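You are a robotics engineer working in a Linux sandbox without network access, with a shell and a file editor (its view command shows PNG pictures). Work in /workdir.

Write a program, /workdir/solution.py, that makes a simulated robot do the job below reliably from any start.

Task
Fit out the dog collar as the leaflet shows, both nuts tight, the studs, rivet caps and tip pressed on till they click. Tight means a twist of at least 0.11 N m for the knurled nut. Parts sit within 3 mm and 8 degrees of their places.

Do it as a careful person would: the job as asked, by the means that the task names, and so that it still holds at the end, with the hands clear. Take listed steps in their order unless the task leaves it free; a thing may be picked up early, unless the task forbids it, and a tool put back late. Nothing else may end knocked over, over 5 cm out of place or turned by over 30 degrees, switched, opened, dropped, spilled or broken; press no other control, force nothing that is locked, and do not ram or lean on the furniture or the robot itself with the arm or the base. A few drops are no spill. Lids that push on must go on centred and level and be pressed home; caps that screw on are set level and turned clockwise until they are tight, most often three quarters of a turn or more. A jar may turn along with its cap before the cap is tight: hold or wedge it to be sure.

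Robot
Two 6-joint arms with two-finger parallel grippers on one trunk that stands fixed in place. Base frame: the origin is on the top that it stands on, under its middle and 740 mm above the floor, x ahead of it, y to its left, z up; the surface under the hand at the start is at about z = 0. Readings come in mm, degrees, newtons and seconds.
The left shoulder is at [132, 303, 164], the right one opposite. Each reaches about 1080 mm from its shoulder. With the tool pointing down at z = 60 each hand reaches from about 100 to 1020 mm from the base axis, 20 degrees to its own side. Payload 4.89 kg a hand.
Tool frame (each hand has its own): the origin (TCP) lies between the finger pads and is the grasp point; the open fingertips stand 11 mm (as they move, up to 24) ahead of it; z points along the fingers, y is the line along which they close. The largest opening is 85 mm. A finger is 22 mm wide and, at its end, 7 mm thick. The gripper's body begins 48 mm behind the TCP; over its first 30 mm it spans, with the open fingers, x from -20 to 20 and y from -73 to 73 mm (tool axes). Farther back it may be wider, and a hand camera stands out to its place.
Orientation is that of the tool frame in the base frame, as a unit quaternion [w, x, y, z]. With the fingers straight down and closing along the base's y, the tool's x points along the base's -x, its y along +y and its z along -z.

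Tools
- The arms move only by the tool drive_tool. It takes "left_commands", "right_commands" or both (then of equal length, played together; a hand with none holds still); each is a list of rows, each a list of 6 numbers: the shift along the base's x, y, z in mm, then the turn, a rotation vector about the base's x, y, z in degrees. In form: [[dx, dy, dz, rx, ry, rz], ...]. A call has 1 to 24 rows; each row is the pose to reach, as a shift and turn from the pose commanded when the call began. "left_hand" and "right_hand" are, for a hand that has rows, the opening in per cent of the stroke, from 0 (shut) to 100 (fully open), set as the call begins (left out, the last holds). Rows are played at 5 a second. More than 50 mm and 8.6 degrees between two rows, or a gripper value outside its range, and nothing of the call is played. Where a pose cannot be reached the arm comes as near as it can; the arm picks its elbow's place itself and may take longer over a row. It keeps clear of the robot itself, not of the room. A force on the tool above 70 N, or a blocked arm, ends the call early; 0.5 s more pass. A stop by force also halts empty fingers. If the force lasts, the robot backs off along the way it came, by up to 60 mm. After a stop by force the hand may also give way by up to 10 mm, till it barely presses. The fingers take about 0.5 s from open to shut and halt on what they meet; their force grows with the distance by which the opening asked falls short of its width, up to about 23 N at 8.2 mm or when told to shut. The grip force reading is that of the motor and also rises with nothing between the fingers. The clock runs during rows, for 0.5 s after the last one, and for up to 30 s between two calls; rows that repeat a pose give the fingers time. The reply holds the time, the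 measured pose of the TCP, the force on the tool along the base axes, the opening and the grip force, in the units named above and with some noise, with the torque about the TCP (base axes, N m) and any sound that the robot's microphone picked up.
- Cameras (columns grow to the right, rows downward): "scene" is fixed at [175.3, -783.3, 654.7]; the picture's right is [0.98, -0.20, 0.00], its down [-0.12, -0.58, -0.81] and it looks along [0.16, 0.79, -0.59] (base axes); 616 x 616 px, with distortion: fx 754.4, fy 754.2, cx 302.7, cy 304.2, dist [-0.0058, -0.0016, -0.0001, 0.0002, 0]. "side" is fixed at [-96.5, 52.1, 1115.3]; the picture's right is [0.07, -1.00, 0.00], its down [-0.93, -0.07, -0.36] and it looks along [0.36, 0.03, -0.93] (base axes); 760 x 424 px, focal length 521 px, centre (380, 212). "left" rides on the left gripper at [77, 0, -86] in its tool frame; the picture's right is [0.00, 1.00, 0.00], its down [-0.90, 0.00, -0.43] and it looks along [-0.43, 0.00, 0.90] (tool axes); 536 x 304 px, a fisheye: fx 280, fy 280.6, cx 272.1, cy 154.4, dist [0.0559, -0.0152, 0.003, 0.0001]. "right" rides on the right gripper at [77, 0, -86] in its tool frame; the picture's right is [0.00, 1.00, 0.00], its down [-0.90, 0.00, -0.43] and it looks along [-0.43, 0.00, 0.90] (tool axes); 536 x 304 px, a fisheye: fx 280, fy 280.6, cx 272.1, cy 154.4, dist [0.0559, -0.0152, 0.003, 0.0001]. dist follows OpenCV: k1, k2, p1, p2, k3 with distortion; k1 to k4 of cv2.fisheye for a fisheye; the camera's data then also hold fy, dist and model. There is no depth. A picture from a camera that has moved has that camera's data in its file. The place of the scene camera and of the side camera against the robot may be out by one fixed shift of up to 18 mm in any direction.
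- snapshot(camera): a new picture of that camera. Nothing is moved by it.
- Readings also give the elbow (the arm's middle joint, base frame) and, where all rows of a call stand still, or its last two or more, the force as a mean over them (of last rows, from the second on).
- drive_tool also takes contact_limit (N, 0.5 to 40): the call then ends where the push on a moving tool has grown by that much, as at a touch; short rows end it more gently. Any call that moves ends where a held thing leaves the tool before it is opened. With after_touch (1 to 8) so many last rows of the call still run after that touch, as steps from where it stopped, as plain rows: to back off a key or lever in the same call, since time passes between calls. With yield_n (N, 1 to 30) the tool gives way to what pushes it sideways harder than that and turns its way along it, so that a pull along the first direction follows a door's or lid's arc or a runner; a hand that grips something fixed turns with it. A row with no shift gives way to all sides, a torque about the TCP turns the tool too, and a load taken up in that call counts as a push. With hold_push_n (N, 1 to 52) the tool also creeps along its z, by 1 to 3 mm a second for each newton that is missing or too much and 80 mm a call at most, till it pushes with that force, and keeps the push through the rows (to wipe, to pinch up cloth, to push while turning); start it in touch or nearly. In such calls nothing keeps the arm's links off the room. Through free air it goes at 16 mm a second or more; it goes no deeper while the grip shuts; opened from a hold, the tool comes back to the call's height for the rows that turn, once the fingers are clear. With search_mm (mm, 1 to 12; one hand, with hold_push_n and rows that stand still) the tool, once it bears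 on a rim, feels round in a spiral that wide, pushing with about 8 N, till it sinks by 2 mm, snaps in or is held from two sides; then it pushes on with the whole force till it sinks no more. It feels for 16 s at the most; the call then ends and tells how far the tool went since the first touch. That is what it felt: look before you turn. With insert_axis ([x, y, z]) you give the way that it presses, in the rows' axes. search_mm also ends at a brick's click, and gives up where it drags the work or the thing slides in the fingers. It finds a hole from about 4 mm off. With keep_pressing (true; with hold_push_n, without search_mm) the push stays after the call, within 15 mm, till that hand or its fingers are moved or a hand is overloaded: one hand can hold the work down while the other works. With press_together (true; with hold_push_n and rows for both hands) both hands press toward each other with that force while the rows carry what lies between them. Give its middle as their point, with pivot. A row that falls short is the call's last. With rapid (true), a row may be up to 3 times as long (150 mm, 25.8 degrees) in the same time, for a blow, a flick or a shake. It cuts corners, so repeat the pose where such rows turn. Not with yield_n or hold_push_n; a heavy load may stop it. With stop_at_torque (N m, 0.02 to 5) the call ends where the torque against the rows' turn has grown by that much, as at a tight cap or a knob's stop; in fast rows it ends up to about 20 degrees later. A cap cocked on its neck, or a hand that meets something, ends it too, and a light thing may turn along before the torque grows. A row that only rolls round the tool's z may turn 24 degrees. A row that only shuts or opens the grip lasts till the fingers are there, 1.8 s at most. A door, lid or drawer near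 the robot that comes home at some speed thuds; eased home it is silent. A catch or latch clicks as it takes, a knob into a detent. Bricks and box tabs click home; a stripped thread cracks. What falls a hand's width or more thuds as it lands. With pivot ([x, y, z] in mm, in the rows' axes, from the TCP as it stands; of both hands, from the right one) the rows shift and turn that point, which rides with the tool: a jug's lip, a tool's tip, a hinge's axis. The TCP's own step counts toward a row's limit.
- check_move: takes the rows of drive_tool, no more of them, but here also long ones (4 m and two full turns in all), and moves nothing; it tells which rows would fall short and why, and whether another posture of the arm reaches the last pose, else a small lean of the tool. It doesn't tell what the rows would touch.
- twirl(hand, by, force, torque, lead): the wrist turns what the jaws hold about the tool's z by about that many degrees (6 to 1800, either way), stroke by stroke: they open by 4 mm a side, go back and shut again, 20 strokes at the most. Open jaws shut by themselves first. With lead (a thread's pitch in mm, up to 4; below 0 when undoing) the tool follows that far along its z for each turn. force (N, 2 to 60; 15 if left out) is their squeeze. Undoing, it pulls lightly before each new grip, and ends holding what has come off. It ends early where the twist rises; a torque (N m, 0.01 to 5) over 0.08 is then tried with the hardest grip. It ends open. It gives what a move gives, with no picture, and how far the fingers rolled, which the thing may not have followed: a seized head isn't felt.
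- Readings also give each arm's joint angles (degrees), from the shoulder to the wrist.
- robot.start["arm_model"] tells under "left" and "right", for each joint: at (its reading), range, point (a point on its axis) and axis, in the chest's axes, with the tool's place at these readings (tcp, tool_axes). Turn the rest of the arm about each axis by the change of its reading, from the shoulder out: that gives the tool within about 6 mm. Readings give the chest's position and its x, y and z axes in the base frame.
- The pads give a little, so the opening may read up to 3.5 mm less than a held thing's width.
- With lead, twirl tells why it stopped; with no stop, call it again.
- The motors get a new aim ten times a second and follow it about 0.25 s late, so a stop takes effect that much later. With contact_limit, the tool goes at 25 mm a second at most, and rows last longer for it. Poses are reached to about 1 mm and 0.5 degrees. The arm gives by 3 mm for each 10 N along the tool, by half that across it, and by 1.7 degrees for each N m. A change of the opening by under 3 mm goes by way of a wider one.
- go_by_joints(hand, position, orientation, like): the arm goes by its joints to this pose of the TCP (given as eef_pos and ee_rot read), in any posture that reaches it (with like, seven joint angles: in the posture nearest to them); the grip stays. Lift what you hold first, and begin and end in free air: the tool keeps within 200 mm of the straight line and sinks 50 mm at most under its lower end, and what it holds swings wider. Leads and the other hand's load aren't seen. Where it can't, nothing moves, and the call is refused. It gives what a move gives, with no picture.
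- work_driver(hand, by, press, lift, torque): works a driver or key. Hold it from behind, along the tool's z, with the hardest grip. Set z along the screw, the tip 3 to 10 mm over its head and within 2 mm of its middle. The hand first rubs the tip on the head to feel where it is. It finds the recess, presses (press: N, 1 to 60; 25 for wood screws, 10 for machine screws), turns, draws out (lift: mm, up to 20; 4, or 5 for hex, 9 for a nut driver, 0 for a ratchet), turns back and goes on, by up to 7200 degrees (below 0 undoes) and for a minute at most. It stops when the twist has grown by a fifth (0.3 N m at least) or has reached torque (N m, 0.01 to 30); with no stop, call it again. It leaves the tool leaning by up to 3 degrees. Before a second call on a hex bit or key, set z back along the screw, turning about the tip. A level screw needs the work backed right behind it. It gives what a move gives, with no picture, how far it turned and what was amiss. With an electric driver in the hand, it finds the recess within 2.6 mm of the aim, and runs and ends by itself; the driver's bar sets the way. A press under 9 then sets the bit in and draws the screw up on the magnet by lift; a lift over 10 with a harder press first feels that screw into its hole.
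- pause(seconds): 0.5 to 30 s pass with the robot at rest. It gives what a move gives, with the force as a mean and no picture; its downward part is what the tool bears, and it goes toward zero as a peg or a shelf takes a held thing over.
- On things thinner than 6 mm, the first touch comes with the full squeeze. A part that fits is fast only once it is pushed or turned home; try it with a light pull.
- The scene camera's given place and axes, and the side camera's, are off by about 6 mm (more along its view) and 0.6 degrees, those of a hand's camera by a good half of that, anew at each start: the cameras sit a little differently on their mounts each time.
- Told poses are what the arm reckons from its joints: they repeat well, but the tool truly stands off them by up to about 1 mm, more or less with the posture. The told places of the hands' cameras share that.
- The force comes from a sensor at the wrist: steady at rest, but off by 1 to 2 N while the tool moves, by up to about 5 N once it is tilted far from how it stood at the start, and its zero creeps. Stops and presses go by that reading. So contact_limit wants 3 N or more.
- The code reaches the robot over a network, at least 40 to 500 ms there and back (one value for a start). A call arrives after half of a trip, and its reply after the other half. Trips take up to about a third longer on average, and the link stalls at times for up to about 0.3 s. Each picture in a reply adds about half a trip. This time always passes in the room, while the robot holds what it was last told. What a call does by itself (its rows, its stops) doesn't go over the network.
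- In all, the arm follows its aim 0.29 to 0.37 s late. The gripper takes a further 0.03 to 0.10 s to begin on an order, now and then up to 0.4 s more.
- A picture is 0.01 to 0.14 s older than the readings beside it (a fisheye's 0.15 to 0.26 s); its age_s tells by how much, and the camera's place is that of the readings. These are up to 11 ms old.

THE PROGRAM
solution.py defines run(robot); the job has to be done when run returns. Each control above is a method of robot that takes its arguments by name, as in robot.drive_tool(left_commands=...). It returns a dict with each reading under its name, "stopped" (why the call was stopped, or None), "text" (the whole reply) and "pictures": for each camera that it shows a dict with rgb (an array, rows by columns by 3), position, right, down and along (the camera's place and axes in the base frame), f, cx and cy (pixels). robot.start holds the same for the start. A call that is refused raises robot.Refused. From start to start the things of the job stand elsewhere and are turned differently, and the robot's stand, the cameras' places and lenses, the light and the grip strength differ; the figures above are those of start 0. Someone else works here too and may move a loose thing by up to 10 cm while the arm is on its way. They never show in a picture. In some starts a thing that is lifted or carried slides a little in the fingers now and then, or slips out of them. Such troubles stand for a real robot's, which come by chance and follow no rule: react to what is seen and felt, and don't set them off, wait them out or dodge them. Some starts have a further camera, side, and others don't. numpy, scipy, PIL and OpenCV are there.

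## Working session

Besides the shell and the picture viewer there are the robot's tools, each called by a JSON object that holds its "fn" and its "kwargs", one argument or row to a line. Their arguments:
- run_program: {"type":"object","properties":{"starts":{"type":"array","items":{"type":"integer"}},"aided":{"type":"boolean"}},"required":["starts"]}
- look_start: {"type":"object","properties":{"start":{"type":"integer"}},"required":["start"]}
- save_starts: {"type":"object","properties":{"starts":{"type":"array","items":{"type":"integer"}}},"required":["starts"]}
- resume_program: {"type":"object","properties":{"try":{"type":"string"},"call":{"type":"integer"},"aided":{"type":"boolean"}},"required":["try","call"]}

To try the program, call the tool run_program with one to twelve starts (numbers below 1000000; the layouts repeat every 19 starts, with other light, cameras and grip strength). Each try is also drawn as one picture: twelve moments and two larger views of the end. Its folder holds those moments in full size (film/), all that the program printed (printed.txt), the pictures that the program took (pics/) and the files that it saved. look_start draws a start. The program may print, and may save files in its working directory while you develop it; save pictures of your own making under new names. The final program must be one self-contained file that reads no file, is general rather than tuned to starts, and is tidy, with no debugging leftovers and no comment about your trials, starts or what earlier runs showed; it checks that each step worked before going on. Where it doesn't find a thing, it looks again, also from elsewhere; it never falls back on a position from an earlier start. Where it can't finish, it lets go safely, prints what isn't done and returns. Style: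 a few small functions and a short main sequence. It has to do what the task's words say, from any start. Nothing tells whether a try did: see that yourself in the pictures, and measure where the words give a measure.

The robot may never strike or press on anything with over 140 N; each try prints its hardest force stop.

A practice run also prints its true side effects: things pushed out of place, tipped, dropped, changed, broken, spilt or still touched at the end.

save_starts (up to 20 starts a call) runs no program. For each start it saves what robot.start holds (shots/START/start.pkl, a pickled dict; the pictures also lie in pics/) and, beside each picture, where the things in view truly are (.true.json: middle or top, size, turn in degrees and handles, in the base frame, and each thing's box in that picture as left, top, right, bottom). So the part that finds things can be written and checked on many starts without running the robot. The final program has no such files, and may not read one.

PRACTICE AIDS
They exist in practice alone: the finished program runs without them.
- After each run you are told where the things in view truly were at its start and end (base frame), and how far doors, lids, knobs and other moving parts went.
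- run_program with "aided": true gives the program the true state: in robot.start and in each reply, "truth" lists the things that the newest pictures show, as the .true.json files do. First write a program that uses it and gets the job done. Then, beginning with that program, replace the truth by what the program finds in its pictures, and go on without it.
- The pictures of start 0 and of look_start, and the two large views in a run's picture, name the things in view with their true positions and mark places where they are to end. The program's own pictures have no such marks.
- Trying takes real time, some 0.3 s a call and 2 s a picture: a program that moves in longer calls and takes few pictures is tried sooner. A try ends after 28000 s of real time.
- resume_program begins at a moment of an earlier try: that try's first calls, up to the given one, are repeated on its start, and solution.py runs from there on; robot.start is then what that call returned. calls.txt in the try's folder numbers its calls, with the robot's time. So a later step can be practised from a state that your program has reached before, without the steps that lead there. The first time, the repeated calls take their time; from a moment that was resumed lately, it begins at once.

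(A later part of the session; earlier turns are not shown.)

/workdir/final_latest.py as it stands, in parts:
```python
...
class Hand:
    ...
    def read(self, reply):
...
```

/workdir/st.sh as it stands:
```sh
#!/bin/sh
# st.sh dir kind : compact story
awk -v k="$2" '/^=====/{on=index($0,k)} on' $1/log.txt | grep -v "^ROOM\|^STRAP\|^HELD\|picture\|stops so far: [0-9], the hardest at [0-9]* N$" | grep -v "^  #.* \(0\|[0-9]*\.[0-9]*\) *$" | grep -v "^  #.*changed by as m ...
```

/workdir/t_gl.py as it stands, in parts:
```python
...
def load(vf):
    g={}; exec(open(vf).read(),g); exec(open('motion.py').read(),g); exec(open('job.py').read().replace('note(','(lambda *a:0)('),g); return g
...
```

{"fn": "run_program", "kwargs": {
  "starts": [259,260,261,262,263,264,265,266,267,268,269,270]
}}

```text
start 259: the program ran to its end; ended at 907 s after 597 calls; force stops 0; side effects: none; picture: runs/039_start259/film.png
truly, at the start (base frame, mm): buckle middle [171.0, 179.0, 16.0], turned -67.0 degrees; lead ring middle [196.0, 120.0, 16.0], turned -67.0 degrees; cover tab middle [252.0, 60.0, 16.0], turned -67.0 degrees; name plate middle [200.0, 38.0, 15.0], turned -67.0 degrees; knurled nut middle [251.0, 296.0, 5.0], turned 92.0 degrees; rivet cap middle [478.0, -44.0, 5.0], turned 105.0 degrees; knurled nut middle [492.0, 181.0, 5.0], turned 79.0 degrees; rivet cap middle [286.0, -74.0, 5.0], turned -39.0 degrees; stone stud middle [324.0, 2.0, 7.0], turned 169.0 degrees; cone stud middle [162.0, -198.0, 9.0], turned 8.0 degrees; stone stud middle [271.0, -116.0, 7.0], turned -154.0 degrees; stone stud middle [467.0, -264.0, 7.0], turned 131.0 degrees; cone stud middle [363.0, -323.0, 9.0], turned 176.0 degrees; stone stud middle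 [478.0, 16.0, 7.0], turned -6.0 degrees; strap tip middle [174.0, -74.0, 5.0], turned -175.0 degrees; leaflet middle [618.0, -333.0, 133.0], turned -87.0 degrees
truly, at the end (base frame, mm): buckle middle [396.0, 238.0, 20.0], turned -90.0 degrees; lead ring middle [395.0, 128.0, 20.0], turned -90.0 degrees; cover tab middle [395.0, 182.0, 25.0], turned -90.0 degrees; name plate middle [396.0, -31.0, 19.0], turned -90.0 degrees; knurled nut middle [395.0, 204.0, 33.0], turned -151.0 degrees; rivet cap middle [395.0, -63.0, 25.0], turned -165.0 degrees; knurled nut middle [395.0, 160.0, 33.0], turned -166.0 degrees; rivet cap middle [395.0, 1.0, 25.0], turned 14.0 degrees; stone stud middle [395.0, 94.0, 24.0], turned -103.0 degrees; cone stud middle [395.0, -124.0, 26.0], turned 99.0 degrees; stone stud middle [395.0, -92.0, 24.0], turned -64.0 degrees; stone stud middle [395.0, 30.0, 24.0], turned -140.0 degrees; cone stud middle [395.0, 62.0, 26.0], turned -110.0 degrees; stone stud middle [395.0, -156.0, 24.0], turned 83.0 degrees; strap tip middle [395.0, -255.0, 19.0], turned -90.0 degrees; collar strap middle [395.0, -3.0, 22.0], turned -90.0 degrees
real 992 from 10:09:19

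start 260: the program ran to its end; ended at 955 s after 514 calls; force stops 0; side effects: none; picture: runs/039_start260/film.png
truly, at the start (base frame, mm): buckle middle [161.0, 285.0, 16.0], turned -95.0 degrees; lead ring middle [155.0, 221.0, 16.0], turned -95.0 degrees; cover tab middle [176.0, 141.0, 16.0], turned -95.0 degrees; name plate middle [120.0, 147.0, 15.0], turned -95.0 degrees; knurled nut middle [353.0, 84.0, 5.0], turned 143.0 degrees; rivet cap middle [392.0, 293.0, 5.0], turned -87.0 degrees; knurled nut middle [382.0, 202.0, 5.0], turned -7.0 degrees; rivet cap middle [227.0, 408.0, 5.0], turned -75.0 degrees; stone stud middle [83.0, -19.0, 7.0], turned 144.0 degrees; cone stud middle [403.0, 36.0, 9.0], turned 9.0 degrees; stone stud middle [183.0, -84.0, 7.0], turned -31.0 degrees; stone stud middle [403.0, 112.0, 7.0], turned -126.0 degrees; cone stud middle [59.0, 147.0, 9.0], turned -114.0 degrees; stone stud middle [166.0, 29.0, 7.0], turned 41.0 degrees; strap tip middle [190.0, -24.0, 5.0], turned -20.0 degrees; collar strap middle [295.0, 48.0, 22.0], turned -90.0 degrees
truly, at the end (base frame, mm): buckle middle [296.0, 288.0, 20.0], turned -91.0 degrees; lead ring middle [296.0, 178.0, 20.0], turned -90.0 degrees; cover tab middle [296.0, 232.0, 25.0], turned -91.0 degrees; name plate middle [296.0, 19.0, 19.0], turned -90.0 degrees; knurled nut middle [295.0, 210.0, 33.0], turned -103.0 degrees; rivet cap middle [295.0, 51.0, 25.0], turned -50.0 degrees; knurled nut middle [296.0, 254.0, 33.0], turned 110.0 degrees; rivet cap middle [295.0, -13.0, 25.0], turned 45.0 degrees; stone stud middle [295.0, -106.0, 24.0], turned 99.0 degrees; cone stud middle [295.0, -74.0, 26.0], turned 99.0 degrees; stone stud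 middle [295.0, -42.0, 24.0], turned 59.0 degrees; stone stud middle [295.0, 80.0, 24.0], turned -36.0 degrees; cone stud middle [295.0, 112.0, 26.0], turned -24.0 degrees; stone stud middle [295.0, 144.0, 24.0], turned 131.0 degrees; strap tip middle [294.0, -204.0, 19.0], turned -91.0 degrees; collar strap middle [295.0, 47.0, 22.0], turned -90.0 degrees
real 1036 from 10:09:24

start 261: the program ran to its end; ended at 788 s after 611 calls; force stops 0; side effects: none; picture: runs/039_start261/film.png
truly, at the start (base frame, mm): buckle middle [205.0, 144.0, 16.0], turned -121.0 degrees; lead ring middle [171.0, 89.0, 16.0], turned -121.0 degrees; cover tab middle [154.0, 8.0, 16.0], turned -121.0 degrees; name plate middle [107.0, 37.0, 15.0], turned -121.0 degrees; knurled nut middle [405.0, 115.0, 5.0], turned -149.0 degrees; rivet cap middle [210.0, -123.0, 5.0], turned 151.0 degrees; knurled nut middle [448.0, 97.0, 5.0], turned -129.0 degrees; rivet cap middle [128.0, -196.0, 5.0], turned 100.0 degrees; stone stud middle [410.0, 5.0, 7.0], turned 159.0 degrees; cone stud middle [274.0, -107.0, 9.0], turned -66.0 degrees; stone stud middle [198.0, -89.0, 7.0], turned -26.0 degrees; stone stud middle [13.0, -117.0, 7.0], turned -119.0 degrees; cone stud middle [421.0, -45.0, 9.0], turned -159.0 degrees; stone stud middle [249.0, -162.0, 7.0], turned -77.0 degrees; strap tip middle [329.0, -388.0, 5.0], turned 48.0 degrees; leaflet middle [535.0, -313.0, 133.0], turned -95.0 degrees
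truly, at the end (base frame, mm): buckle middle [344.0, 239.0, 20.0], turned -90.0 degrees; lead ring middle [345.0, 128.0, 20.0], turned -90.0 degrees; cover tab middle [344.0, 184.0, 25.0], turned -90.0 degrees; name plate middle [345.0, -29.0, 19.0], turned -90.0 degrees; knurled nut middle [345.0, 161.0, 33.0], turned -30.0 degrees; rivet cap middle [345.0, 2.0, 25.0], turned -117.0 degrees; knurled nut middle [345.0, 205.0, 33.0], turned -8.0 degrees; rivet cap middle [345.0, -62.0, 25.0], turned -168.0 degrees; stone stud middle [345.0, -155.0, 24.0], turned -111.0 degrees; cone stud middle [345.0, -123.0, 26.0], turned 22.0 degrees; stone stud middle [345.0, 31.0, 24.0], turned 64.0 degrees; stone stud middle [345.0, -91.0, 24.0], turned -28.0 degrees; cone stud middle [345.0, 63.0, 26.0], turned -69.0 degrees; stone stud middle [345.0, 95.0, 24.0], turned 15.0 degrees; strap tip middle [345.0, -253.0, 20.0], turned -91.0 degrees; collar strap middle [345.0, -2.0, 22.0], turned -90.0 degrees
real 1003 from 10:08:33

start 262: the program ran to its end; ended at 1077 s after 744 calls; force stops 0; side effects: none; picture: runs/039_start262/film.png
truly, at the start (base frame, mm): buckle middle [277.0, 79.0, 16.0], turned -89.0 degrees; lead ring middle [278.0, 15.0, 16.0], turned -89.0 degrees; cover tab middle [307.0, -62.0, 16.0], turned -89.0 degrees; name plate middle [251.0, -63.0, 15.0], turned -89.0 degrees; knurled nut middle [407.0, 201.0, 5.0], turned 83.0 degrees; rivet cap middle [196.0, 62.0, 5.0], turned -123.0 degrees; knurled nut middle [254.0, 190.0, 5.0], turned 119.0 degrees; rivet cap middle [136.0, -147.0, 5.0], turned 140.0 degrees; stone stud middle [298.0, -360.0, 7.0], turned 156.0 degrees; cone stud middle [244.0, -226.0,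 9.0], turned 2.0 degrees; stone stud middle [222.0, -273.0, 7.0], turned -119.0 degrees; stone stud middle [177.0, -403.0, 7.0], turned -95.0 degrees; cone stud middle [156.0, -46.0, 9.0], turned -78.0 degrees; stone stud middle [293.0, -215.0, 7.0], turned -87.0 degrees; strap tip middle [111.0, -301.0, 5.0], turned -106.0 degrees; leaflet middle [582.0, -478.0, 133.0], turned -90.0 degrees
truly, at the end (base frame, mm): buckle middle [395.0, 88.0, 20.0], turned 91.0 degrees; lead ring middle [394.0, -22.0, 20.0], turned -89.0 degrees; cover tab middle [395.0, 32.0, 25.0], turned -90.0 degrees; name plate middle [396.0, -181.0, 19.0], turned -90.0 degrees; knurled nut middle [395.0, 54.0, 33.0], turned -171.0 degrees; rivet cap middle [395.0, -149.0, 25.0], turned -33.0 degrees; knurled nut middle [395.0, 10.0, 33.0], turned -129.0 degrees; rivet cap middle [395.0, -213.0, 25.0], turned -130.0 degrees; stone stud middle [395.0, -306.0, 24.0], turned -114.0 degrees; cone stud middle [395.0, -274.0, 26.0], turned 92.0 degrees; stone stud middle [395.0, -120.0, 24.0], turned -29.0 degrees; stone stud middle [395.0, -242.0, 24.0], turned -6.0 degrees; cone stud middle [395.0, -88.0, 26.0], turned 13.0 degrees; stone stud middle [395.0, -56.0, 24.0], turned 3.0 degrees; strap tip middle [395.0, -405.0, 19.0], turned -90.0 degrees; parts rest middle [278.0, -3.0, 7.0], turned -89.0 degrees
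real 1128 from 10:10:09

start 263: the program ran to its end; ended at 991 s after 518 calls; force stops 0; side effects: none; picture: runs/039_start263/film.png
truly, at the start (base frame, mm): buckle middle [270.0, 222.0, 16.0], turned -90.0 degrees; lead ring middle [270.0, 158.0, 16.0], turned -90.0 degrees; cover tab middle [298.0, 80.0, 16.0], turned -90.0 degrees; name plate middle [242.0, 80.0, 15.0], turned -90.0 degrees; knurled nut middle [480.0, 6.0, 5.0], turned -31.0 degrees; rivet cap middle [114.0, 66.0, 5.0], turned -3.0 degrees; knurled nut middle [492.0, -124.0, 5.0], turned 74.0 degrees; rivet cap middle [474.0, 80.0, 5.0], turned 35.0 degrees; stone stud middle [480.0, -196.0, 7.0], turned 125.0 degrees; cone stud middle [521.0, 80.0, 9.0], turned 67.0 degrees; stone stud middle [177.0, -106.0, 7.0], turned 161.0 degrees; stone stud middle [237.0, -86.0, 7.0], turned 47.0 degrees; cone stud middle [253.0, -257.0, 9.0], turned 55.0 degrees; stone stud middle [134.0, -127.0, 7.0], turned 136.0 degrees; strap tip middle [322.0, -388.0, 5.0], turned 73.0 degrees; leaflet middle [623.0, -309.0, 133.0], turned -92.0 degrees
truly, at the end (base frame, mm): buckle middle [396.0, 189.0, 20.0], turned -92.0 degrees; lead ring middle [398.0, 79.0, 20.0], turned -90.0 degrees; cover tab middle [395.0, 133.0, 25.0], turned -89.0 degrees; name plate middle [395.0, -80.0, 19.0], turned -90.0 degrees; knurled nut middle [395.0, 155.0, 33.0], turned 85.0 degrees; rivet cap middle [395.0, -112.0, 25.0], turned 106.0 degrees; knurled nut middle [395.0, 111.0, 33.0], turned -171.0 degrees; rivet cap middle [395.0, -48.0, 25.0], turned 125.0 degrees; stone stud middle [395.0, -205.0, 24.0], turned -145.0 degrees; cone stud middle [395.0, 13.0, 26.0], turned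 157.0 degrees; stone stud middle [395.0, -141.0, 24.0], turned -109.0 degrees; stone stud middle [395.0, -19.0, 24.0], turned 137.0 degrees; cone stud middle [395.0, -173.0, 26.0], turned 144.0 degrees; stone stud middle [395.0, 45.0, 24.0], turned -134.0 degrees; strap tip middle [395.0, -303.0, 18.0], turned -90.0 degrees; collar strap middle [395.0, -52.0, 22.0], turned -90.0 degrees
real 1026 from 10:10:00

start 264: the program ran to its end; ended at 1729 s after 955 calls; force stops 0; side effects: none; picture: runs/039_start264/film.png
truly, at the start (base frame, mm): buckle middle [275.0, 202.0, 16.0], turned -90.0 degrees; lead ring middle [275.0, 138.0, 16.0], turned -90.0 degrees; cover tab middle [303.0, 60.0, 16.0], turned -90.0 degrees; name plate middle [247.0, 60.0, 15.0], turned -90.0 degrees; knurled nut middle [506.0, 239.0, 5.0], turned 171.0 degrees; rivet cap middle [463.0, 46.0, 5.0], turned 88.0 degrees; knurled nut middle [472.0, 184.0, 5.0], turned -136.0 degrees; rivet cap middle [273.0, -172.0, 5.0], turned -168.0 degrees; stone stud middle [481.0, 112.0, 7.0], turned 105.0 degrees; cone stud middle [152.0, 86.0, 9.0], turned -153.0 degrees; stone stud middle [297.0, -263.0, 7.0], turned -57.0 degrees; stone stud middle [134.0, -57.0, 7.0], turned -48.0 degrees; cone stud middle [221.0, -206.0, 9.0], turned -42.0 degrees; stone stud middle [307.0, -36.0, 7.0], turned -134.0 degrees; strap tip middle [296.0, -87.0, 5.0], turned -16.0 degrees; pattern card middle [610.0, 62.0, 76.0], turned -86.0 degrees
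truly, at the end (base frame, mm): buckle middle [395.0, 188.0, 20.0], turned -90.0 degrees; lead ring middle [395.0, 79.0, 20.0], turned -90.0 degrees; cover tab middle [396.0, 132.0, 25.0], turned -90.0 degrees; name plate middle [242.0, 60.0, 15.0], turned -92.0 degrees; knurled nut middle [395.0, 155.0, 33.0], turned -113.0 degrees; rivet cap middle [463.0, 46.0, 5.0], turned 88.0 degrees; knurled nut middle [395.0, 187.0, 30.0], turned -136.0 degrees; rivet cap middle [273.0, -172.0, 5.0], turned -168.0 degrees; stone stud middle [481.0, 112.0, 7.0], turned 105.0 degrees; cone stud middle [152.0, 86.0, 9.0], turned -153.0 degrees; stone stud middle [297.0, -263.0, 7.0], turned -57.0 degrees; stone stud middle [134.0, -57.0, 7.0], turned -48.0 degrees; cone stud middle [221.0, -206.0, 9.0], turned -42.0 degrees; stone stud middle [305.0, -35.0, 7.0], turned -134.0 degrees; strap tip middle [341.0, -51.0, 5.0], turned -47.0 degrees; collar strap middle [395.0, -52.0, 22.0], turned -90.0 degrees
Stopped: the knurled nut could not be fitted. Not fitted: knurled nut, name plate, rivet cap, rivet cap, teal stud, cone stud, red stud, red stud, cone stud, teal stud, strap tip
real 1597 from 10:08:36

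start 265: the program ran to its end; ended at 1078 s after 842 calls; force stops 0; side effects: none; picture: runs/039_start265/film.png
truly, at the start (base frame, mm): buckle middle [185.0, 363.0, 16.0], turned -97.0 degrees; lead ring middle [178.0, 299.0, 16.0], turned -97.0 degrees; cover tab middle [197.0, 219.0, 16.0], turned -97.0 degrees; name plate middle [141.0, 225.0, 15.0], turned -97.0 degrees; knurled nut middle [80.0, 234.0, 5.0], turned 26.0 degrees; rivet cap middle [191.0, 58.0, 5.0], turned -169.0 degrees; knurled nut middle [147.0, 133.0, 5.0], turned 22.0 degrees; rivet cap middle [73.0, 135.0, 5.0], turned 49.0 degrees; stone stud middle [413.0, 118.0, 7.0], turned -10.0 degrees; cone stud middle [224.0, -327.0, 9.0], turned -80.0 degrees; stone stud middle [219.0, 10.0, 7.0], turned 155.0 degrees; stone stud middle [257.0, -283.0, 7.0], turned -56.0 degrees; cone stud middle [198.0, -100.0, 9.0], turned 54.0 degrees; stone stud middle [113.0, -183.0, 7.0], turned 101.0 degrees; strap tip middle [164.0, 16.0, 5.0], turned 93.0 degrees; pattern card middle [494.0, 670.0, 76.0], turned -90.0 degrees
truly, at the end (base frame, mm): buckle middle [296.0, 338.0, 20.0], turned -90.0 degrees; lead ring middle [296.0, 228.0, 20.0], turned -90.0 degrees; cover tab middle [295.0, 282.0, 25.0], turned -90.0 degrees; name plate middle [296.0, 70.0, 19.0], turned -90.0 degrees; knurled nut middle [295.0, 304.0, 33.0], turned 154.0 degrees; rivet cap middle [295.0, 37.0, 25.0], turned -78.0 degrees; knurled nut middle [295.0, 260.0, 33.0], turned 134.0 degrees; rivet cap middle [295.0, 101.0, 25.0], turned 139.0 degrees; stone stud middle [295.0, 194.0, 24.0], turned 79.0 degrees; cone stud middle [295.0, 162.0, 26.0], turned -6.0 degrees; stone stud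 middle [295.0, 8.0, 24.0], turned -114.0 degrees; stone stud middle [295.0, 130.0, 24.0], turned 29.0 degrees; cone stud middle [295.0, -24.0, 26.0], turned 145.0 degrees; stone stud middle [295.0, -56.0, 24.0], turned -168.0 degrees; strap tip middle [295.0, -155.0, 18.0], turned -90.0 degrees; collar strap middle [295.0, 97.0, 22.0], turned -90.0 degrees
real 1123 from 10:09:57

start 266: the program ran to its end; ended at 882 s after 463 calls; force stops 0; side effects: none; picture: runs/039_start266/film.png
truly, at the start (base frame, mm): buckle middle [200.0, 323.0, 16.0], turned -85.0 degrees; lead ring middle [206.0, 259.0, 16.0], turned -85.0 degrees; cover tab middle [241.0, 184.0, 16.0], turned -85.0 degrees; name plate middle [186.0, 179.0, 15.0], turned -85.0 degrees; knurled nut middle [276.0, 66.0, 5.0], turned 92.0 degrees; rivet cap middle [260.0, 31.0, 5.0], turned 140.0 degrees; knurled nut middle [432.0, 84.0, 5.0], turned 30.0 degrees; rivet cap middle [53.0, 77.0, 5.0], turned -59.0 degrees; stone stud middle [200.0, -2.0, 7.0], turned 117.0 degrees; cone stud middle [407.0, 168.0, 9.0], turned -3.0 degrees; stone stud middle [221.0, -41.0, 7.0], turned 162.0 degrees; stone stud middle [461.0, 15.0, 7.0], turned 129.0 degrees; cone stud middle [418.0, 0.0, 9.0], turned 152.0 degrees; stone stud middle [161.0, -303.0, 7.0], turned -46.0 degrees; strap tip middle [248.0, -104.0, 5.0], turned -149.0 degrees; letter n type middle [390.0, 510.0, 13.0], turned -94.0 degrees
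truly, at the end (base frame, mm): buckle middle [343.0, 288.0, 20.0], turned 91.0 degrees; lead ring middle [343.0, 178.0, 20.0], turned -90.0 degrees; cover tab middle [345.0, 232.0, 25.0], turned -90.0 degrees; name plate middle [345.0, 19.0, 19.0], turned -90.0 degrees; knurled nut middle [345.0, 210.0, 33.0], turned -150.0 degrees; rivet cap middle [345.0, 51.0, 25.0], turned -130.0 degrees; knurled nut middle [345.0, 254.0, 33.0], turned 147.0 degrees; rivet cap middle [345.0, -13.0, 25.0], turned 107.0 degrees; stone stud middle [345.0, -106.0, 24.0], turned -154.0 degrees; cone stud middle [345.0, 112.0, 26.0], turned 86.0 degrees; stone stud middle [345.0, 80.0, 24.0], turned -108.0 degrees; stone stud middle [345.0, -42.0, 24.0], turned -141.0 degrees; cone stud middle [345.0, -74.0, 26.0], turned -117.0 degrees; stone stud middle [345.0, 144.0, 24.0], turned -23.0 degrees; strap tip middle [346.0, -205.0, 18.0], turned -90.0 degrees; collar strap middle [345.0, 47.0, 22.0], turned -90.0 degrees
real 962 from 10:10:06

start 267: the program ran to its end; ended at 1034 s after 510 calls; force stops 0; side effects: none; picture: runs/039_start267/film.png
truly, at the start (base frame, mm): buckle middle [178.0, 252.0, 16.0], turned -83.0 degrees; lead ring middle [185.0, 188.0, 16.0], turned -83.0 degrees; cover tab middle [222.0, 114.0, 16.0], turned -83.0 degrees; name plate middle [167.0, 107.0, 15.0], turned -83.0 degrees; knurled nut middle [409.0, 20.0, 5.0], turned -71.0 degrees; rivet cap middle [467.0, 152.0, 5.0], turned 19.0 degrees; knurled nut middle [280.0, 38.0, 5.0], turned -177.0 degrees; rivet cap middle [434.0, 192.0, 5.0], turned 159.0 degrees; stone stud middle [277.0, -6.0, 7.0], turned 71.0 degrees; cone stud middle [183.0, -62.0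, 9.0], turned 38.0 degrees; stone stud middle [227.0, -139.0, 7.0], turned -173.0 degrees; stone stud middle [467.0, 19.0, 7.0], turned 36.0 degrees; cone stud middle [152.0, -292.0, 9.0], turned -23.0 degrees; stone stud middle [397.0, -81.0, 7.0], turned 162.0 degrees; strap tip middle [262.0, -320.0, 5.0], turned 1.0 degrees; leaflet middle [530.0, -270.0, 133.0], turned -89.0 degrees
truly, at the end (base frame, mm): buckle middle [345.0, 288.0, 20.0], turned -90.0 degrees; lead ring middle [344.0, 178.0, 20.0], turned -90.0 degrees; cover tab middle [345.0, 232.0, 25.0], turned -90.0 degrees; name plate middle [346.0, 20.0, 19.0], turned -90.0 degrees; knurled nut middle [345.0, 254.0, 33.0], turned 43.0 degrees; rivet cap middle [345.0, 51.0, 25.0], turned 109.0 degrees; knurled nut middle [345.0, 210.0, 33.0], turned -64.0 degrees; rivet cap middle [345.0, -13.0, 25.0], turned -111.0 degrees; stone stud middle [345.0, 144.0, 24.0], turned 161.0 degrees; cone stud middle [345.0, -74.0, 26.0], turned 128.0 degrees; stone stud middle [345.0, -42.0, 24.0], turned -83.0 degrees; stone stud middle [345.0, 80.0, 24.0], turned 126.0 degrees; cone stud middle [345.0, 112.0, 26.0], turned 21.0 degrees; stone stud middle [345.0, -106.0, 24.0], turned -108.0 degrees; strap tip middle [346.0, -205.0, 18.0], turned -90.0 degrees; collar strap middle [345.0, 47.0, 22.0], turned -90.0 degrees
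real 1109 from 10:09:15

start 268: the program ran to its end; ended at 964 s after 673 calls; force stops 0; side effects: none; picture: runs/039_start268/film.png
truly, at the start (base frame, mm): buckle middle [280.0, 205.0, 16.0], turned -105.0 degrees; lead ring middle [263.0, 143.0, 16.0], turned -105.0 degrees; cover tab middle [269.0, 61.0, 16.0], turned -105.0 degrees; name plate middle [215.0, 75.0, 15.0], turned -105.0 degrees; knurled nut middle [516.0, 44.0, 5.0], turned 174.0 degrees; rivet cap middle [495.0, -77.0, 5.0], turned 171.0 degrees; knurled nut middle [311.0, -66.0, 5.0], turned 137.0 degrees; rivet cap middle [317.0, -139.0, 5.0], turned -93.0 degrees; stone stud middle [497.0, -10.0, 7.0], turned 116.0 degrees; cone stud middle [255.0, -124.0, 9.0], turned 169.0 degrees; stone stud middle [296.0, -430.0, 7.0], turned -58.0 degrees; stone stud middle [220.0, -31.0, 7.0], turned 95.0 degrees; cone stud middle [253.0, -55.0, 9.0], turned -44.0 degrees; stone stud middle [171.0, -360.0, 7.0], turned 15.0 degrees; strap tip middle [323.0, -37.0, 5.0], turned -149.0 degrees; leaflet middle [567.0, -381.0, 133.0], turned -89.0 degrees
truly, at the end (base frame, mm): buckle middle [395.0, 189.0, 20.0], turned -90.0 degrees; lead ring middle [394.0, 79.0, 20.0], turned -89.0 degrees; cover tab middle [395.0, 133.0, 25.0], turned -90.0 degrees; name plate middle [395.0, -79.0, 19.0], turned -90.0 degrees; knurled nut middle [395.0, 111.0, 33.0], turned -79.0 degrees; rivet cap middle [395.0, -48.0, 25.0], turned -101.0 degrees; knurled nut middle [395.0, 155.0, 33.0], turned -173.0 degrees; rivet cap middle [395.0, -112.0, 25.0], turned -3.0 degrees; stone stud middle [395.0, -205.0, 24.0], turned -155.0 degrees; cone stud middle [395.0, 13.0,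 26.0], turned -175.0 degrees; stone stud middle [395.0, -19.0, 24.0], turned 32.0 degrees; stone stud middle [395.0, -141.0, 24.0], turned -175.0 degrees; cone stud middle [395.0, -173.0, 26.0], turned 2.0 degrees; stone stud middle [395.0, 45.0, 24.0], turned 90.0 degrees; strap tip middle [395.0, -303.0, 19.0], turned -90.0 degrees; collar strap middle [395.0, -52.0, 22.0], turned -90.0 degrees
real 1110 from 10:08:31

start 269: the program ran to its end; ended at 1050 s after 665 calls; force stops 0; side effects: none; picture: runs/039_start269/film.png
truly, at the start (base frame, mm): buckle middle [275.0, 302.0, 16.0], turned -90.0 degrees; lead ring middle [275.0, 238.0, 16.0], turned -90.0 degrees; cover tab middle [303.0, 160.0, 16.0], turned -90.0 degrees; name plate middle [247.0, 160.0, 15.0], turned -90.0 degrees; knurled nut middle [472.0, 63.0, 5.0], turned -121.0 degrees; rivet cap middle [112.0, -34.0, 5.0], turned -141.0 degrees; knurled nut middle [310.0, 52.0, 5.0], turned -92.0 degrees; stone stud middle [273.0, -139.0, 7.0], turned 95.0 degrees; cone stud middle [340.0, -336.0, 9.0], turned 19.0 degrees; stone stud middle [487.0, -2.0, 7.0], turned -14.0 degrees; stone stud middle [449.0, -25.0, 7.0], turned -78.0 degrees; cone stud middle [184.0, 64.0, 9.0], turned -71.0 degrees; stone stud middle [219.0, 74.0, 7.0], turned -28.0 degrees; strap tip middle [174.0, -238.0, 5.0], turned 64.0 degrees; leaflet middle [581.0, -283.0, 133.0], turned -83.0 degrees; pattern card middle [594.0, 620.0, 76.0], turned -90.0 degrees
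truly, at the end (base frame, mm): buckle middle [396.0, 290.0, 20.0], turned 91.0 degrees; lead ring middle [397.0, 180.0, 20.0], turned -90.0 degrees; cover tab middle [395.0, 234.0, 25.0], turned -90.0 degrees; name plate middle [395.0, 21.0, 19.0], turned -89.0 degrees; knurled nut middle [395.0, 255.0, 33.0], turned -16.0 degrees; rivet cap middle [395.0, 52.0, 25.0], turned -98.0 degrees; knurled nut middle [395.0, 211.0, 33.0], turned 22.0 degrees; rivet cap middle [395.0, -12.0, 25.0], turned -163.0 degrees; stone stud middle [395.0, 145.0, 24.0], turned -175.0 degrees; cone stud middle [395.0, -73.0, 26.0], turned 109.0 degrees; stone stud middle [395.0, -41.0, 24.0], turned 75.0 degrees; stone stud middle [395.0, 81.0, 24.0], turned 13.0 degrees; cone stud middle [395.0, 113.0, 26.0], turned -39.0 degrees; stone stud middle [395.0, -105.0, 24.0], turned 68.0 degrees; strap tip middle [395.0, -203.0, 19.0], turned -90.0 degrees; collar strap middle [395.0, 48.0, 22.0], turned -90.0 degrees
real 1140 from 10:09:16

start 270: the program ran to its end; ended at 841 s after 638 calls; force stops 0; side effects: none; picture: runs/039_start270/film.png
truly, at the start (base frame, mm): buckle middle [260.0, 152.0, 16.0], turned -89.0 degrees; lead ring middle [261.0, 88.0, 16.0], turned -89.0 degrees; cover tab middle [291.0, 11.0, 16.0], turned -89.0 degrees; name plate middle [235.0, 10.0, 15.0], turned -89.0 degrees; knurled nut middle [440.0, 215.0, 5.0], turned -37.0 degrees; rivet cap middle [464.0, 14.0, 5.0], turned 30.0 degrees; knurled nut middle [482.0, 176.0, 5.0], turned -59.0 degrees; rivet cap middle [231.0, -286.0, 5.0], turned 69.0 degrees; stone stud middle [486.0, -177.0, 7.0], turned -104.0 degrees; cone stud middle [137.0, -148.0, 9.0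], turned 71.0 degrees; stone stud middle [195.0, -432.0, 7.0], turned -45.0 degrees; stone stud middle [232.0, -216.0, 7.0], turned 66.0 degrees; cone stud middle [140.0, -202.0, 9.0], turned 3.0 degrees; stone stud middle [226.0, -173.0, 7.0], turned -115.0 degrees; strap tip middle [279.0, -134.0, 5.0], turned 96.0 degrees; leaflet middle [615.0, -460.0, 133.0], turned -90.0 degrees
truly, at the end (base frame, mm): buckle middle [395.0, 89.0, 20.0], turned -90.0 degrees; lead ring middle [394.0, -22.0, 20.0], turned -90.0 degrees; cover tab middle [395.0, 33.0, 25.0], turned -90.0 degrees; name plate middle [395.0, -180.0, 19.0], turned -90.0 degrees; knurled nut middle [395.0, 11.0, 33.0], turned 69.0 degrees; rivet cap middle [395.0, -148.0, 25.0], turned 120.0 degrees; knurled nut middle [395.0, 55.0, 33.0], turned 46.0 degrees; rivet cap middle [395.0, -212.0, 25.0], turned 160.0 degrees; stone stud middle [395.0, -55.0, 24.0], turned -15.0 degrees; cone stud middle [395.0, -87.0, 26.0], turned 162.0 degrees; stone stud middle [395.0, -241.0, 24.0], turned 61.0 degrees; stone stud middle [395.0, -119.0, 24.0], turned 158.0 degrees; cone stud middle [395.0, -273.0, 26.0], turned 94.0 degrees; stone stud middle [395.0, -305.0, 24.0], turned -25.0 degrees; strap tip middle [395.0, -404.0, 18.0], turned -90.0 degrees; parts rest middle [262.0, 70.0, 7.0], turned -89.0 degrees
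real 1023 from 10:08:40
```

```bash
cd /workdir && for s in 263 266 269; do echo "-- $s"; awk '/^===== (buckle|lead ring)/{on=1} /^===== cover/{on=0} on' runs/039_start$s/log.txt | grep "^HELD\|^STRAP\|^LOWERED\|^SEATED\|^MISH" | cut -c1-150; done; grep -c "leant" runs/039_*/log.txt | tr '\n' ' '; grep -h "^MISHAP\|^DROPPED" runs/039_*/log.txt | cut -c1-60 | sort | uniq -c | sort -rn | head -20
```

```text
-- 263
HELD buckle fit 0.65 [0.15, 0.48, 0.0] 0.86 [0.65, 0.54, 0.53, 0.43] [396.04, 189.54, 41.75, -270.05, 0.0] 
STRAP 0.67 [-0.54, 0.06, 0.28, -0.03, 0.0]
LOWERED 4 [-0.02, 0.22, 0.51, 0.22, 0.08] False
STRAP 0.72 [-0.32, 0.27, 0.43, -0.0, 0.0]
SEATED buckle False 0.91 [-0.25, -0.82, 0.0] [395.37, 189.05, 17.43, -90.06, 0.0] 
HELD lead ring fit 0.59 [0.7, 0.02, -0.0] 1.64 [0.59, 0.48, 0.57, 0.37] [396.57, 78.64, 41.87, -90.05, 0.0] 
STRAP 0.7 [0.7, 0.21, 0.09, 0.03, 0.01]
LOWERED 4 [-0.3, 0.42, -0.12, 0.22, -0.0] False
STRAP 0.75 [0.1, 0.07, -0.47, -0.05, -0.02]
SEATED lead ring False 0.9 [0.34, -0.07, 0.05] [395.77, 78.85, 16.5, -90.1, 0.0] 
-- 266
HELD buckle fit 0.59 [1.9, -0.39, -0.0] -2.16 [0.47, 0.59, 0.57, 0.48] [344.73, 287.76, 42.74, -270.01, 0.0] 
MISHAP the buckle has slid in the fingers
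LOWERED 3 [-0.38, -0.1, 1.4, -0.23, 0.11] False
HELD buckle fit 0.62 [0.92, -0.35, 0.0] -0.73 [0.62, 0.51, 0.56, 0.53] [343.2, 289.13, 41.81, 89.99, 0.0] 
STRAP 0.67 [-0.01, -0.04, -0.09, -0.0, -0.0]
LOWERED 4 [-0.12, 0.44, -0.09, -0.07, 0.08] False
STRAP 0.78 [-0.17, -0.18, -0.54, -0.01, -0.01]
SEATED buckle False 0.86 [-0.43, 0.72, 0.01] [344.16, 288.29, 16.4, -90.02, 0.0] 
HELD lead ring fit 0.49 [-0.29, 0.46, -0.0] 3.49 [0.49, 0.54, 0.48, 0.4] [344.15, 177.82, 42.11, -90.01, 0.0] 
STRAP 0.72 [-0.16, 0.1, 0.39, -0.0, -0.01]
LOWERED 4 [0.22, 0.12, -0.18, -0.15, 0.24] False
STRAP 0.73 [0.06, 0.08, 0.14, 0.02, -0.02]
SEATED lead ring False 0.84 [-0.54, -0.08, -0.02] [344.27, 178.55, 17.08, -89.98, 0.0] 
-- 269
MISHAP the part slipped out of the fingers
LOWERED 3 [0.34, 0.46, 4.71, -0.11, 0.0] False
LOWERED 3 [0.34, 0.56, 4.71, -0.11, 0.0] False
HELD buckle fit 0.74 [0.9, -0.17, 0.01] -0.82 [0.74, 0.59, 0.59, 0.52] [396.33, 288.5, 41.69, -90.03, 0.0] 
STRAP 0.76 [-0.08, -0.73, 0.54, 0.04, 0.04]
LOWERED 4 [0.01, -0.01, -0.79, 0.19, 0.32] False
STRAP 0.72 [-0.12, -0.76, 0.5, 0.05, 0.01]
SEATED buckle False 0.78 [0.34, 0.76, -0.05] [395.22, 287.96, 17.55, -89.97, 0.0] 
HELD lead ring fit 0.71 [0.05, -0.63, -0.0] -0.14 [0.71, 0.45, 0.65, 0.44] [395.67, 178.47, 42.15, -90.03, 0.0] 
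STRAP 0.72 [-0.21, 0.16, 0.43, -0.06, 0.05]
LOWERED 4 [-0.27, -0.16, -0.56, 0.03, 0.08] False
STRAP 0.79 [-0.15, 0.19, 0.67, -0.04, 0.07]
SEATED lead ring False 0.83 [0.05, -0.72, 0.04] [395.45, 178.89, 17.84, -90.07, 0.0] 
runs/039_start259/log.txt:0 runs/039_start260/log.txt:0 runs/039_start261/log.txt:0 runs/039_start262/log.txt:0 runs/039_start263/log.txt:0 runs/039_start264/log.txt:0 runs/039_start265/log.txt:0 runs/039_start266/log.txt:0 runs/039_start267/log.txt:0 runs/039_start268/log.txt:0 runs/039_start269/log.txt:0 runs/039_start270/log.txt:0      12 MISHAP the knurled nut was missed
      6 MISHAP the part slipped out of the fingers
      4 MISHAP the lead ring has slid in the fingers
      4 MISHAP the buckle has slid in the fingers
      2 MISHAP the lead ring does not go on
      1 MISHAP no knurled nut was found
      1 DROPPED teal stud [363.5, -104.9, 72.1] [0, 0, 0] tilt -1 uv
      1 DROPPED rivet cap [393.1, -111.9, 70.3] [0, 0, 0] tilt -1 uv
      1 DROPPED rivet cap [242.1, 55.3, 72.3] [0, 0, 0] tilt -1 uv [
      1 DROPPED knurled nut [395.8, 178.9, 71.7] [0, 0, 0] tilt -1 u
      1 DROPPED knurled nut [324.8, -128.5, 39.9] [0, 0, 0] tilt -1 
      1 DROPPED buckle [395.6, 288.7, 61.8] [0, 0, 0] tilt -1 uv [50
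```

```bash
cd /workdir && ./st.sh runs/039_start264 "knurled nut -161" 130 | grep -v "^LOWERED\|^STROKE" | head -60
```

```text
===== knurled nut -161
AGAIN ['0.14 [304.  86.  13.]', '0.13 [302.  33.   5.]', '0.13 [303.  86.   5.]', '0.13 [303.  29.  13.]']
AGAIN ['0.14 [304.  86.  13.]', '0.14 [275. 128.   5.]', '0.13 [302.  33.   5.]', '0.13 [303.  86.   5.]']
AGAIN ['0.14 [304.  86.  13.]', '0.14 [275. 128.   5.]', '0.13 [302.  33.   5.]', '0.13 [303.  86.   5.]']
AGAIN ['0.14 [304.  86.  13.]', '0.14 [275. 128.   5.]', '0.13 [302.  33.   5.]', '0.13 [303.  86.   5.]']
AGAIN ['0.15 [302.  33.   5.]', '0.14 [303.  28.  13.]', '0.14 [304.  86.  13.]', '0.14 [275. 128.   5.]']
AGAIN ['0.15 [302.  33.   5.]', '0.14 [303.  28.  13.]', '0.14 [304.  86.  13.]', '0.14 [275. 128.   5.]']
AGAIN ['0.15 [302.  33.   5.]', '0.14 [303.  28.  13.]', '0.14 [304.  86.  13.]', '0.14 [275. 128.   5.]']
AGAIN ['0.15 [302.  33.   5.]', '0.14 [303.  28.  13.]', '0.14 [304.  86.  13.]', '0.14 [275. 128.   5.]']
AGAIN ['0.15 [302.  33.   5.]', '0.14 [303.  28.  13.]', '0.14 [304.  86.  13.]', '0.14 [275. 128.   5.]']
PLAN [303, 86, 39, 0, 0] w18 a0 t0 cost 0.0
LOCATE knurled nut 0.39 [299, 85, 13, 0, 0] 
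PLAN [299, 85, 39, -60, 0] w18 a0 t0 cost 29.06
LOCATE knurled nut 0.41 [297, 92, 13, 181, 90] 
PICK FAILED no knurled nut is there [303, 86, 13, 0, 0]
PLAN [303, 86, 31, 75, 0] w18 a0 t0 cost 0.0
LOCATE knurled nut 0.38 [303, 85, 5, 0, 0] 
PLAN [303, 85, 31, 90, 0] w18 a0 t0 cost 25.62
LOCATE knurled nut 0.4 [306, 84, 5, 0, 90] 
PICK FAILED no knurled nut is there [303, 86, 5, 0, 0]
PLAN [301, 32, 31, -75, 0] w18 a0 t0 cost 0.0
PICK FAILED no knurled nut is there [301, 32, 5, 0, 0]
PLAN [275, 128, 31, 0, 0] w18 a0 t0 cost 0.0
LOCATE knurled nut 0.42 [275, 130, 5, 0, 0] 
PLAN [275, 130, 31, -90, 0] w18 a0 t0 cost 28.55
LOCATE knurled nut 0.33 [275, 130, 5, 0, 0] 
PICK FAILED no knurled nut is there [275, 128, 5, 0, 0]
PLAN [304, 16, 31, 75, 0] w18 a0 t0 cost 0.0
LOCATE knurled nut 0.47 [303, 32, 5, 0, 0] 
PLAN [303, 32, 31, 90, 0] w18 a0 t0 cost 26.02
LOCATE knurled nut 0.59 [305, 18, 5, 270, 118] 
PICK FAILED no knurled nut is there [304, 16, 5, 0, 0]
PLAN [302, 34, 39, -75, 0] w18 a0 t0 cost 0.0
PICK FAILED no knurled nut is there [302, 34, 13, 0, 0]
PLAN [304, 12, 39, 0, 0] w18 a0 t0 cost 0.0
PICK FAILED no knurled nut is there [304, 12, 13, 0, 0]
PLAN [275, 133, 39, 75, 0] w18 a0 t0 cost 0.0
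LOCATE knurled nut 0.38 [274, 142, 13, 0, 0] 
PLAN [274, 142, 39, -15, 0] w18 a0 t0 cost 26.7
LOCATE knurled nut 0.34 [271, 145, 13, 0, 0] 
PICK FAILED no knurled nut is there [275, 133, 13, 0, 0]
  #268 511.2 6 r [319, 322, 248] 9 F [-1, 0, -1] Mz 0.06 w 84.8 0.1 right hand out of reach, approached as far as the arm can: row
PLAN [283, -96, 26, -75, 0] w18 a0 t0 cost 0.0
LOCATE knurled nut 0.36 [284, -94, 0, 0, 0] 
PLAN [278, -98, 26, 30, 0] w18 a-7 t0 cost 12.28
LOCATE knurled nut 0.54 [286, -96, 0, 246, 90] 
PLAN [284, -100, 27, 66, -25] w18 a0 t-25 cost 8.98
MISHAP the knurled nut was missed
===== knurled nut -161
AGAIN ['0.30 [322. -80.   0.]', '0.28 [290. -73.   0.]', '0.25 [ 309. -101.    0.]', '0.25 [286. -97.   0.]']
AGAIN ['0.30 [322. -80.   0.]', '0.28 [290. -73.   0.]', '0.25 [ 309. -101.    0.]', '0.25 [286. -97.   0.]']
AGAIN ['0.30 [322. -80.   0.]', '0.28 [290. -73.   0.]', '0.25 [ 309. -101.    0.]', '0.25 [286. -97.   0.]']
AGAIN ['0.30 [322. -80.   0.]', '0.28 [290. -73.   0.]', '0.25 [ 309. -101.    0.]', '0.25 [286. -97.   0.]']
AGAIN ['0.30 [322. -80.   0.]', '0.28 [290. -73.   0.]', '0.25 [ 309. -101.    0.]', '0.25 [286. -97.   0.]']
AGAIN ['0.30 [322. -80.   0.]', '0.28 [290. -73.   0.]', '0.25 [ 309. -101.    0.]', '0.25 [286. -97.   0.]']
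AGAIN ['0.30 [322. -80.   0.]', '0.28 [290. -73.   0.]', '0.25 [ 309. -101.    0.]', '0.25 [286. -97.   0.]']
AGAIN ['0.30 [322. -80.   0.]', '0.28 [290. -73.   0.]', '0.25 [ 309. -101.    0.]', '0.25 [286. -97.   0.]']
AGAIN ['0.30 [322. -80.   0.]', '0.28 [290. -73.   0.]', '0.25 [ 309. -101.    0.]', '0.25 [286. -97.   0.]']
PLAN [322, -80, 26, 75, 0] w18 a0 t0 cost 0.0
LOCATE knurled nut 0.37 [320, -81, 0, 0, 0] 
```

```bash
cd /workdir && cat moved.py; cat > ringtrace.py <<'E'
import glob,pickle,sys,numpy as np,re
for d in sorted(sum([glob.glob(f'runs/{a}_*') for a in sys.argv[1:]],[])):
    try: f=open(d+'/rec.pkl','rb'); L=open(d+'/log.txt').read().split('\n')
    except: continue
    step={}; cur=''
    for l in L:
        if l.startswith('====='): cur=l.split()[-2][:3]+l.split()[-1]
        m=re.match(r'  #(\d+)',l)
        if m: step[int(m[1])]=cur
    n=-1; tr={'buckle':[],'lead ring':[]}; sx=None
    while True:
        try: name,kw,r=pickle.load(f)
        except Exception: break
        n+=1
        for t in r.get('truth') or []:
            if t['name']=='collar strap' and sx is None: sx=t['centre'][0]
            if t['name'] in tr and sx and abs(t['centre'][0]-sx)<8 and t['centre'][2]<22:
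                v=(round(t['centre'][0]-sx),round((t['yaw']+180)%180-90))
                if not tr[t['name']] or tr[t['name']][-1][0]!=v: tr[t['name']].append((v,step.get(n,'')))
    print(d[5:].replace('start',''),' | '.join(' '.join(f'{v[0]}/{v[1]}@{s}' for v,s in x) for x in tr.values()))
E
python3 ringtrace.py 026 034 025 027 029 | cut -c1-200
```

```text
import glob,pickle,sys,numpy as np
d=sys.argv[1]; f=open(d+'/rec.pkl','rb'); n=-1; last=None
while True:
    try: name,kw,r=pickle.load(f)
    except Exception: break
    if name=='snapshot': n+=1
    for t in r.get('truth') or []:
        if t['name']==sys.argv[2]:
            v=(*t['centre'],t['yaw'],t['tilt'])
            if v!=last: print(n,v)
            last=v
025_170 0/0@buc-239 2/0@nut-161 1/0@nut-161 | 0/-1@rin-129 0/0@rin-129 2/-1@nut-161 1/0@nut-161
025_171 0/1@buc-239 1/1@nut-205 0/1@nut-205 | 0/0@rin-129 1/0@rin-129 2/1@nut-205 1/1@nut-161 2/1@nut-161
025_172 0/0@buc-239 -1/0@buc-239 -2/0@nut-205 -2/1@pla30 -2/0@stu-95 | 0/0@rin-129 -1/0@nut-205 -2/0@nut-161 -1/0@pla30 -2/0@stu-95 -1/0@tip250
025_173 1/0@buc-239 0/0@nut-205 | 0/1@rin-129
025_174 0/0@buc-239 -2/1@nut-205 -1/0@nut-205 -2/0@cap-2 -1/0@tip250 | 0/0@rin-129 -1/0@nut-205
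025_175 0/0@buc-239 | 
025_176 1/0@buc-239 0/1@nut-205 1/0@nut-205 -2/0@nut-161 | 0/0@rin-129 -1/0@nut-205 0/-1@nut-205 -3/0@nut-161
025_177 0/1@buc-239 0/0@buc-239 -1/0@tab-183 1/-2@nut-161 | 0/0@rin-129 -1/0@tab-183 0/0@nut-205 -1/0@nut-205 0/0@nut-161
026_178 0/0@buc-239 -1/0@tab-183 -2/0@nut-205 -1/0@nut-205 -2/0@nut-205 -1/0@nut-205 -2/0@nut-205 -1/0@nut-205 -2/0@nut-205 -1/0@nut-205 -2/0@nut-161 -1/0@nut-161 -2/0@nut-161 -1/0@nut-161 -2/0@nut-16
026_179 0/0@buc-239 1/0@nut-205 0/0@nut-205 2/-1@nut-205 1/-1@nut-205 3/-1@nut-205 2/-1@nut-205 3/-1@nut-205 2/-1@nut-205 1/-1@nut-205 2/-1@nut-205 1/-1@nut-205 2/-1@nut-205 1/-1@nut-205 2/-1@nut-205 
026_180 0/1@buc-239 0/0@buc-239 -1/0@nut-205 -2/0@nut-161 -1/0@tip250 | -1/0@rin-129 -2/0@nut-205 -2/-1@nut-205 -1/-1@nut-205 -2/-1@nut-205 -2/0@nut-161
026_181 0/0@buc-239 -1/0@nut-205 0/0@nut-205 -1/0@nut-205 0/0@nut-205 -1/0@nut-205 0/0@nut-205 -1/0@nut-205 0/0@nut-205 -1/0@nut-205 -2/0@nut-161 -1/0@tip250 | -1/1@rin-129 -2/0@nut-205 -3/0@nut-205 -
026_182 0/0@buc-239 1/0@buc-239 2/0@nut-161 1/0@nut-161 | 1/0@rin-129 0/0@rin-129 1/0@nut-205 0/0@nut-205 1/0@nut-205 0/0@nut-205 -1/0@nut-161 0/0@nut-161
026_183 0/0@buc-239 -1/0@nut-205 0/0@nut-161 -1/0@nut-161 0/0@nut-161 -1/0@nut-161 0/0@cap-2 0/1@tip250 -1/1@tip250 | 0/1@rin-129 -1/1@nut-205 0/1@nut-205 0/-1@nut-161 -1/-2@nut-161 0/-2@nut-161 -1/-2
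026_184 1/0@buc-239 0/0@buc-239 1/0@tab-183 1/-1@nut-161 0/-1@nut-161 1/-1@nut-161 1/0@nut-161 0/0@tip250 | 1/1@rin-129 0/1@rin-129 1/1@tab-183 3/1@nut-205 3/0@nut-205 3/1@nut-205 3/0@nut-205 3/1@nut-
026_185 -1/0@buc-239 -2/1@nut-205 -3/1@nut-205 -2/1@nut-205 -3/1@nut-205 -2/1@nut-205 -3/1@nut-205 -2/1@nut-205 -1/-1@nut-161 -1/0@nut-161 0/0@nut-161 -1/0@nut-161 0/0@nut-161 -1/0@nut-161 -2/0@stu-95
026_186 0/0@buc-239 -1/0@nut-205 | -2/0@rin-129 -2/1@nut-205 -2/0@nut-205
026_187 0/0@buc-239 1/0@nut-205 2/0@nut-205 1/0@nut-205 2/0@nut-205 1/0@nut-205 2/0@nut-205 1/0@nut-205 2/0@nut-205 1/0@nut-161 | 0/2@rin-129 2/-1@nut-205 1/-1@nut-205 1/0@nut-205 2/-1@nut-205 1/-1@nu
026_188 0/0@buc-239 -1/0@nut-205 -2/0@nut-205 -2/-1@nut-205 -2/0@nut-205 -2/-1@nut-205 -2/0@nut-205 -2/-1@nut-205 -2/0@nut-161 | 0/0@rin-129 -1/0@tab-183 -2/-1@nut-205 -1/-1@nut-205 -2/-1@nut-205 -2/0
026_189 1/0@buc-239 0/0@buc-239 1/0@tab-183 2/-1@nut-205 1/0@nut-205 2/0@nut-205 1/0@nut-205 2/0@nut-205 1/0@nut-205 2/0@nut-205 1/0@nut-205 2/0@nut-205 2/-1@nut-205 1/0@nut-205 2/0@nut-205 2/-1@nut-2
027_190 0/-1@buc-239 0/0@nut-205 0/-1@nut-205 2/-1@nut-161 | 0/-1@rin-129 0/0@nut-205 2/-1@nut-161 1/-1@stu-63 2/-1@stu-31
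027_191 0/0@buc-239 -1/0@nut-205 0/0@nut-161 | 0/0@rin-129 -1/0@nut-205 0/0@nut-161 -1/0@cap-2 0/0@cap-2
027_192 0/0@buc-239 1/0@buc-239 0/0@nut-205 1/0@cap-2 0/0@stu-95 | 1/0@rin-129 0/0@nut-205 1/-1@nut-161
027_193 0/0@buc-239 0/1@nut-161 0/0@nut-161 1/1@tip250 0/1@tip250 0/0@tip250 1/0@tip250 | 0/1@rin-129 -1/1@nut-205 0/0@nut-161 -1/0@nut-161 0/0@pla30 1/0@tip250 0/0@tip250 1/0@tip250
027_194 1/-1@buc-239 | 
027_195 0/0@buc-239 | 
027_196 -4/-18@buc-239 | 
027_197 0/0@buc-239 1/0@nut-205 0/0@nut-205 1/0@nut-161 0/0@nut-161 1/0@cap-2 0/0@stu-63 1/0@tip250 | 0/0@rin-129 0/1@nut-161 -1/1@nut-161 -2/1@nut-161 -1/1@cap-2 -2/1@stu-95 -1/1@tip250 -2/1@tip250
034_12 0/0@buc-239 1/0@nut-205 0/0@nut-205 1/0@nut-205 0/0@nut-205 1/0@nut-205 0/0@nut-205 1/0@nut-205 0/0@nut-161 1/0@nut-161 0/0@nut-161 1/0@nut-161 0/0@nut-161 1/0@nut-161 0/0@nut-161 -1/0@nut-161 
034_13 0/0@buc-239 -1/0@nut-205 0/0@nut-205 -1/0@nut-205 -2/0@nut-161 | 0/0@rin-129 0/1@rin-129 0/0@tab-183 0/1@tab-183 0/0@nut-205 0/1@nut-205 0/0@nut-205 0/1@nut-205 0/0@nut-205 -1/1@nut-205 0/0@nut
034_14 0/0@buc-239 -1/0@nut-205 0/0@nut-205 -1/0@nut-205 0/0@nut-205 -1/0@nut-161 0/0@nut-161 -1/0@nut-161 0/0@nut-161 -1/0@nut-161 0/0@stu-63 -1/0@tip250 | 0/0@rin-129 1/1@nut-205 0/1@nut-205 1/1@nut
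034_15 0/-1@buc-239 0/0@buc-239 -1/0@nut-205 0/0@nut-205 -1/0@nut-205 0/0@nut-205 -1/0@nut-205 0/0@nut-205 -1/0@nut-205 0/0@nut-205 -1/0@nut-161 -2/0@nut-161 | 0/0@rin-129 -1/0@nut-205 0/0@nut-205 -1/
034_16 0/0@buc-239 1/0@nut-205 0/0@nut-205 1/0@nut-205 0/0@nut-205 1/0@nut-205 0/0@nut-205 1/0@nut-205 0/0@nut-205 1/0@nut-161 0/0@nut-161 1/0@nut-161 0/0@nut-161 1/0@tip250 | 0/0@rin-129 -1/0@nut-205
034_17 0/0@buc-239 1/0@nut-205 0/0@nut-205 1/0@nut-205 0/0@nut-161 1/0@nut-161 0/0@nut-161 -1/0@nut-161 0/0@nut-161 -1/0@nut-161 0/0@stu-63 2/0@stu91 -1/0@stu91 3/-3@stu91 -1/1@stu91 3/-3@stu91 -2/2@s
034_18  | 
034_43 0/0@buc-239 -2/0@nut-205 -1/0@nut-205 -2/0@nut-205 -1/0@nut-205 -2/0@nut-205 -1/0@nut-205 0/0@nut-161 -1/0@nut-161 0/0@nut-161 -1/0@nut-161 -2/0@nut-161 -1/0@nut-161 -2/0@cap-2 -1/0@cap62 -2/0@
```

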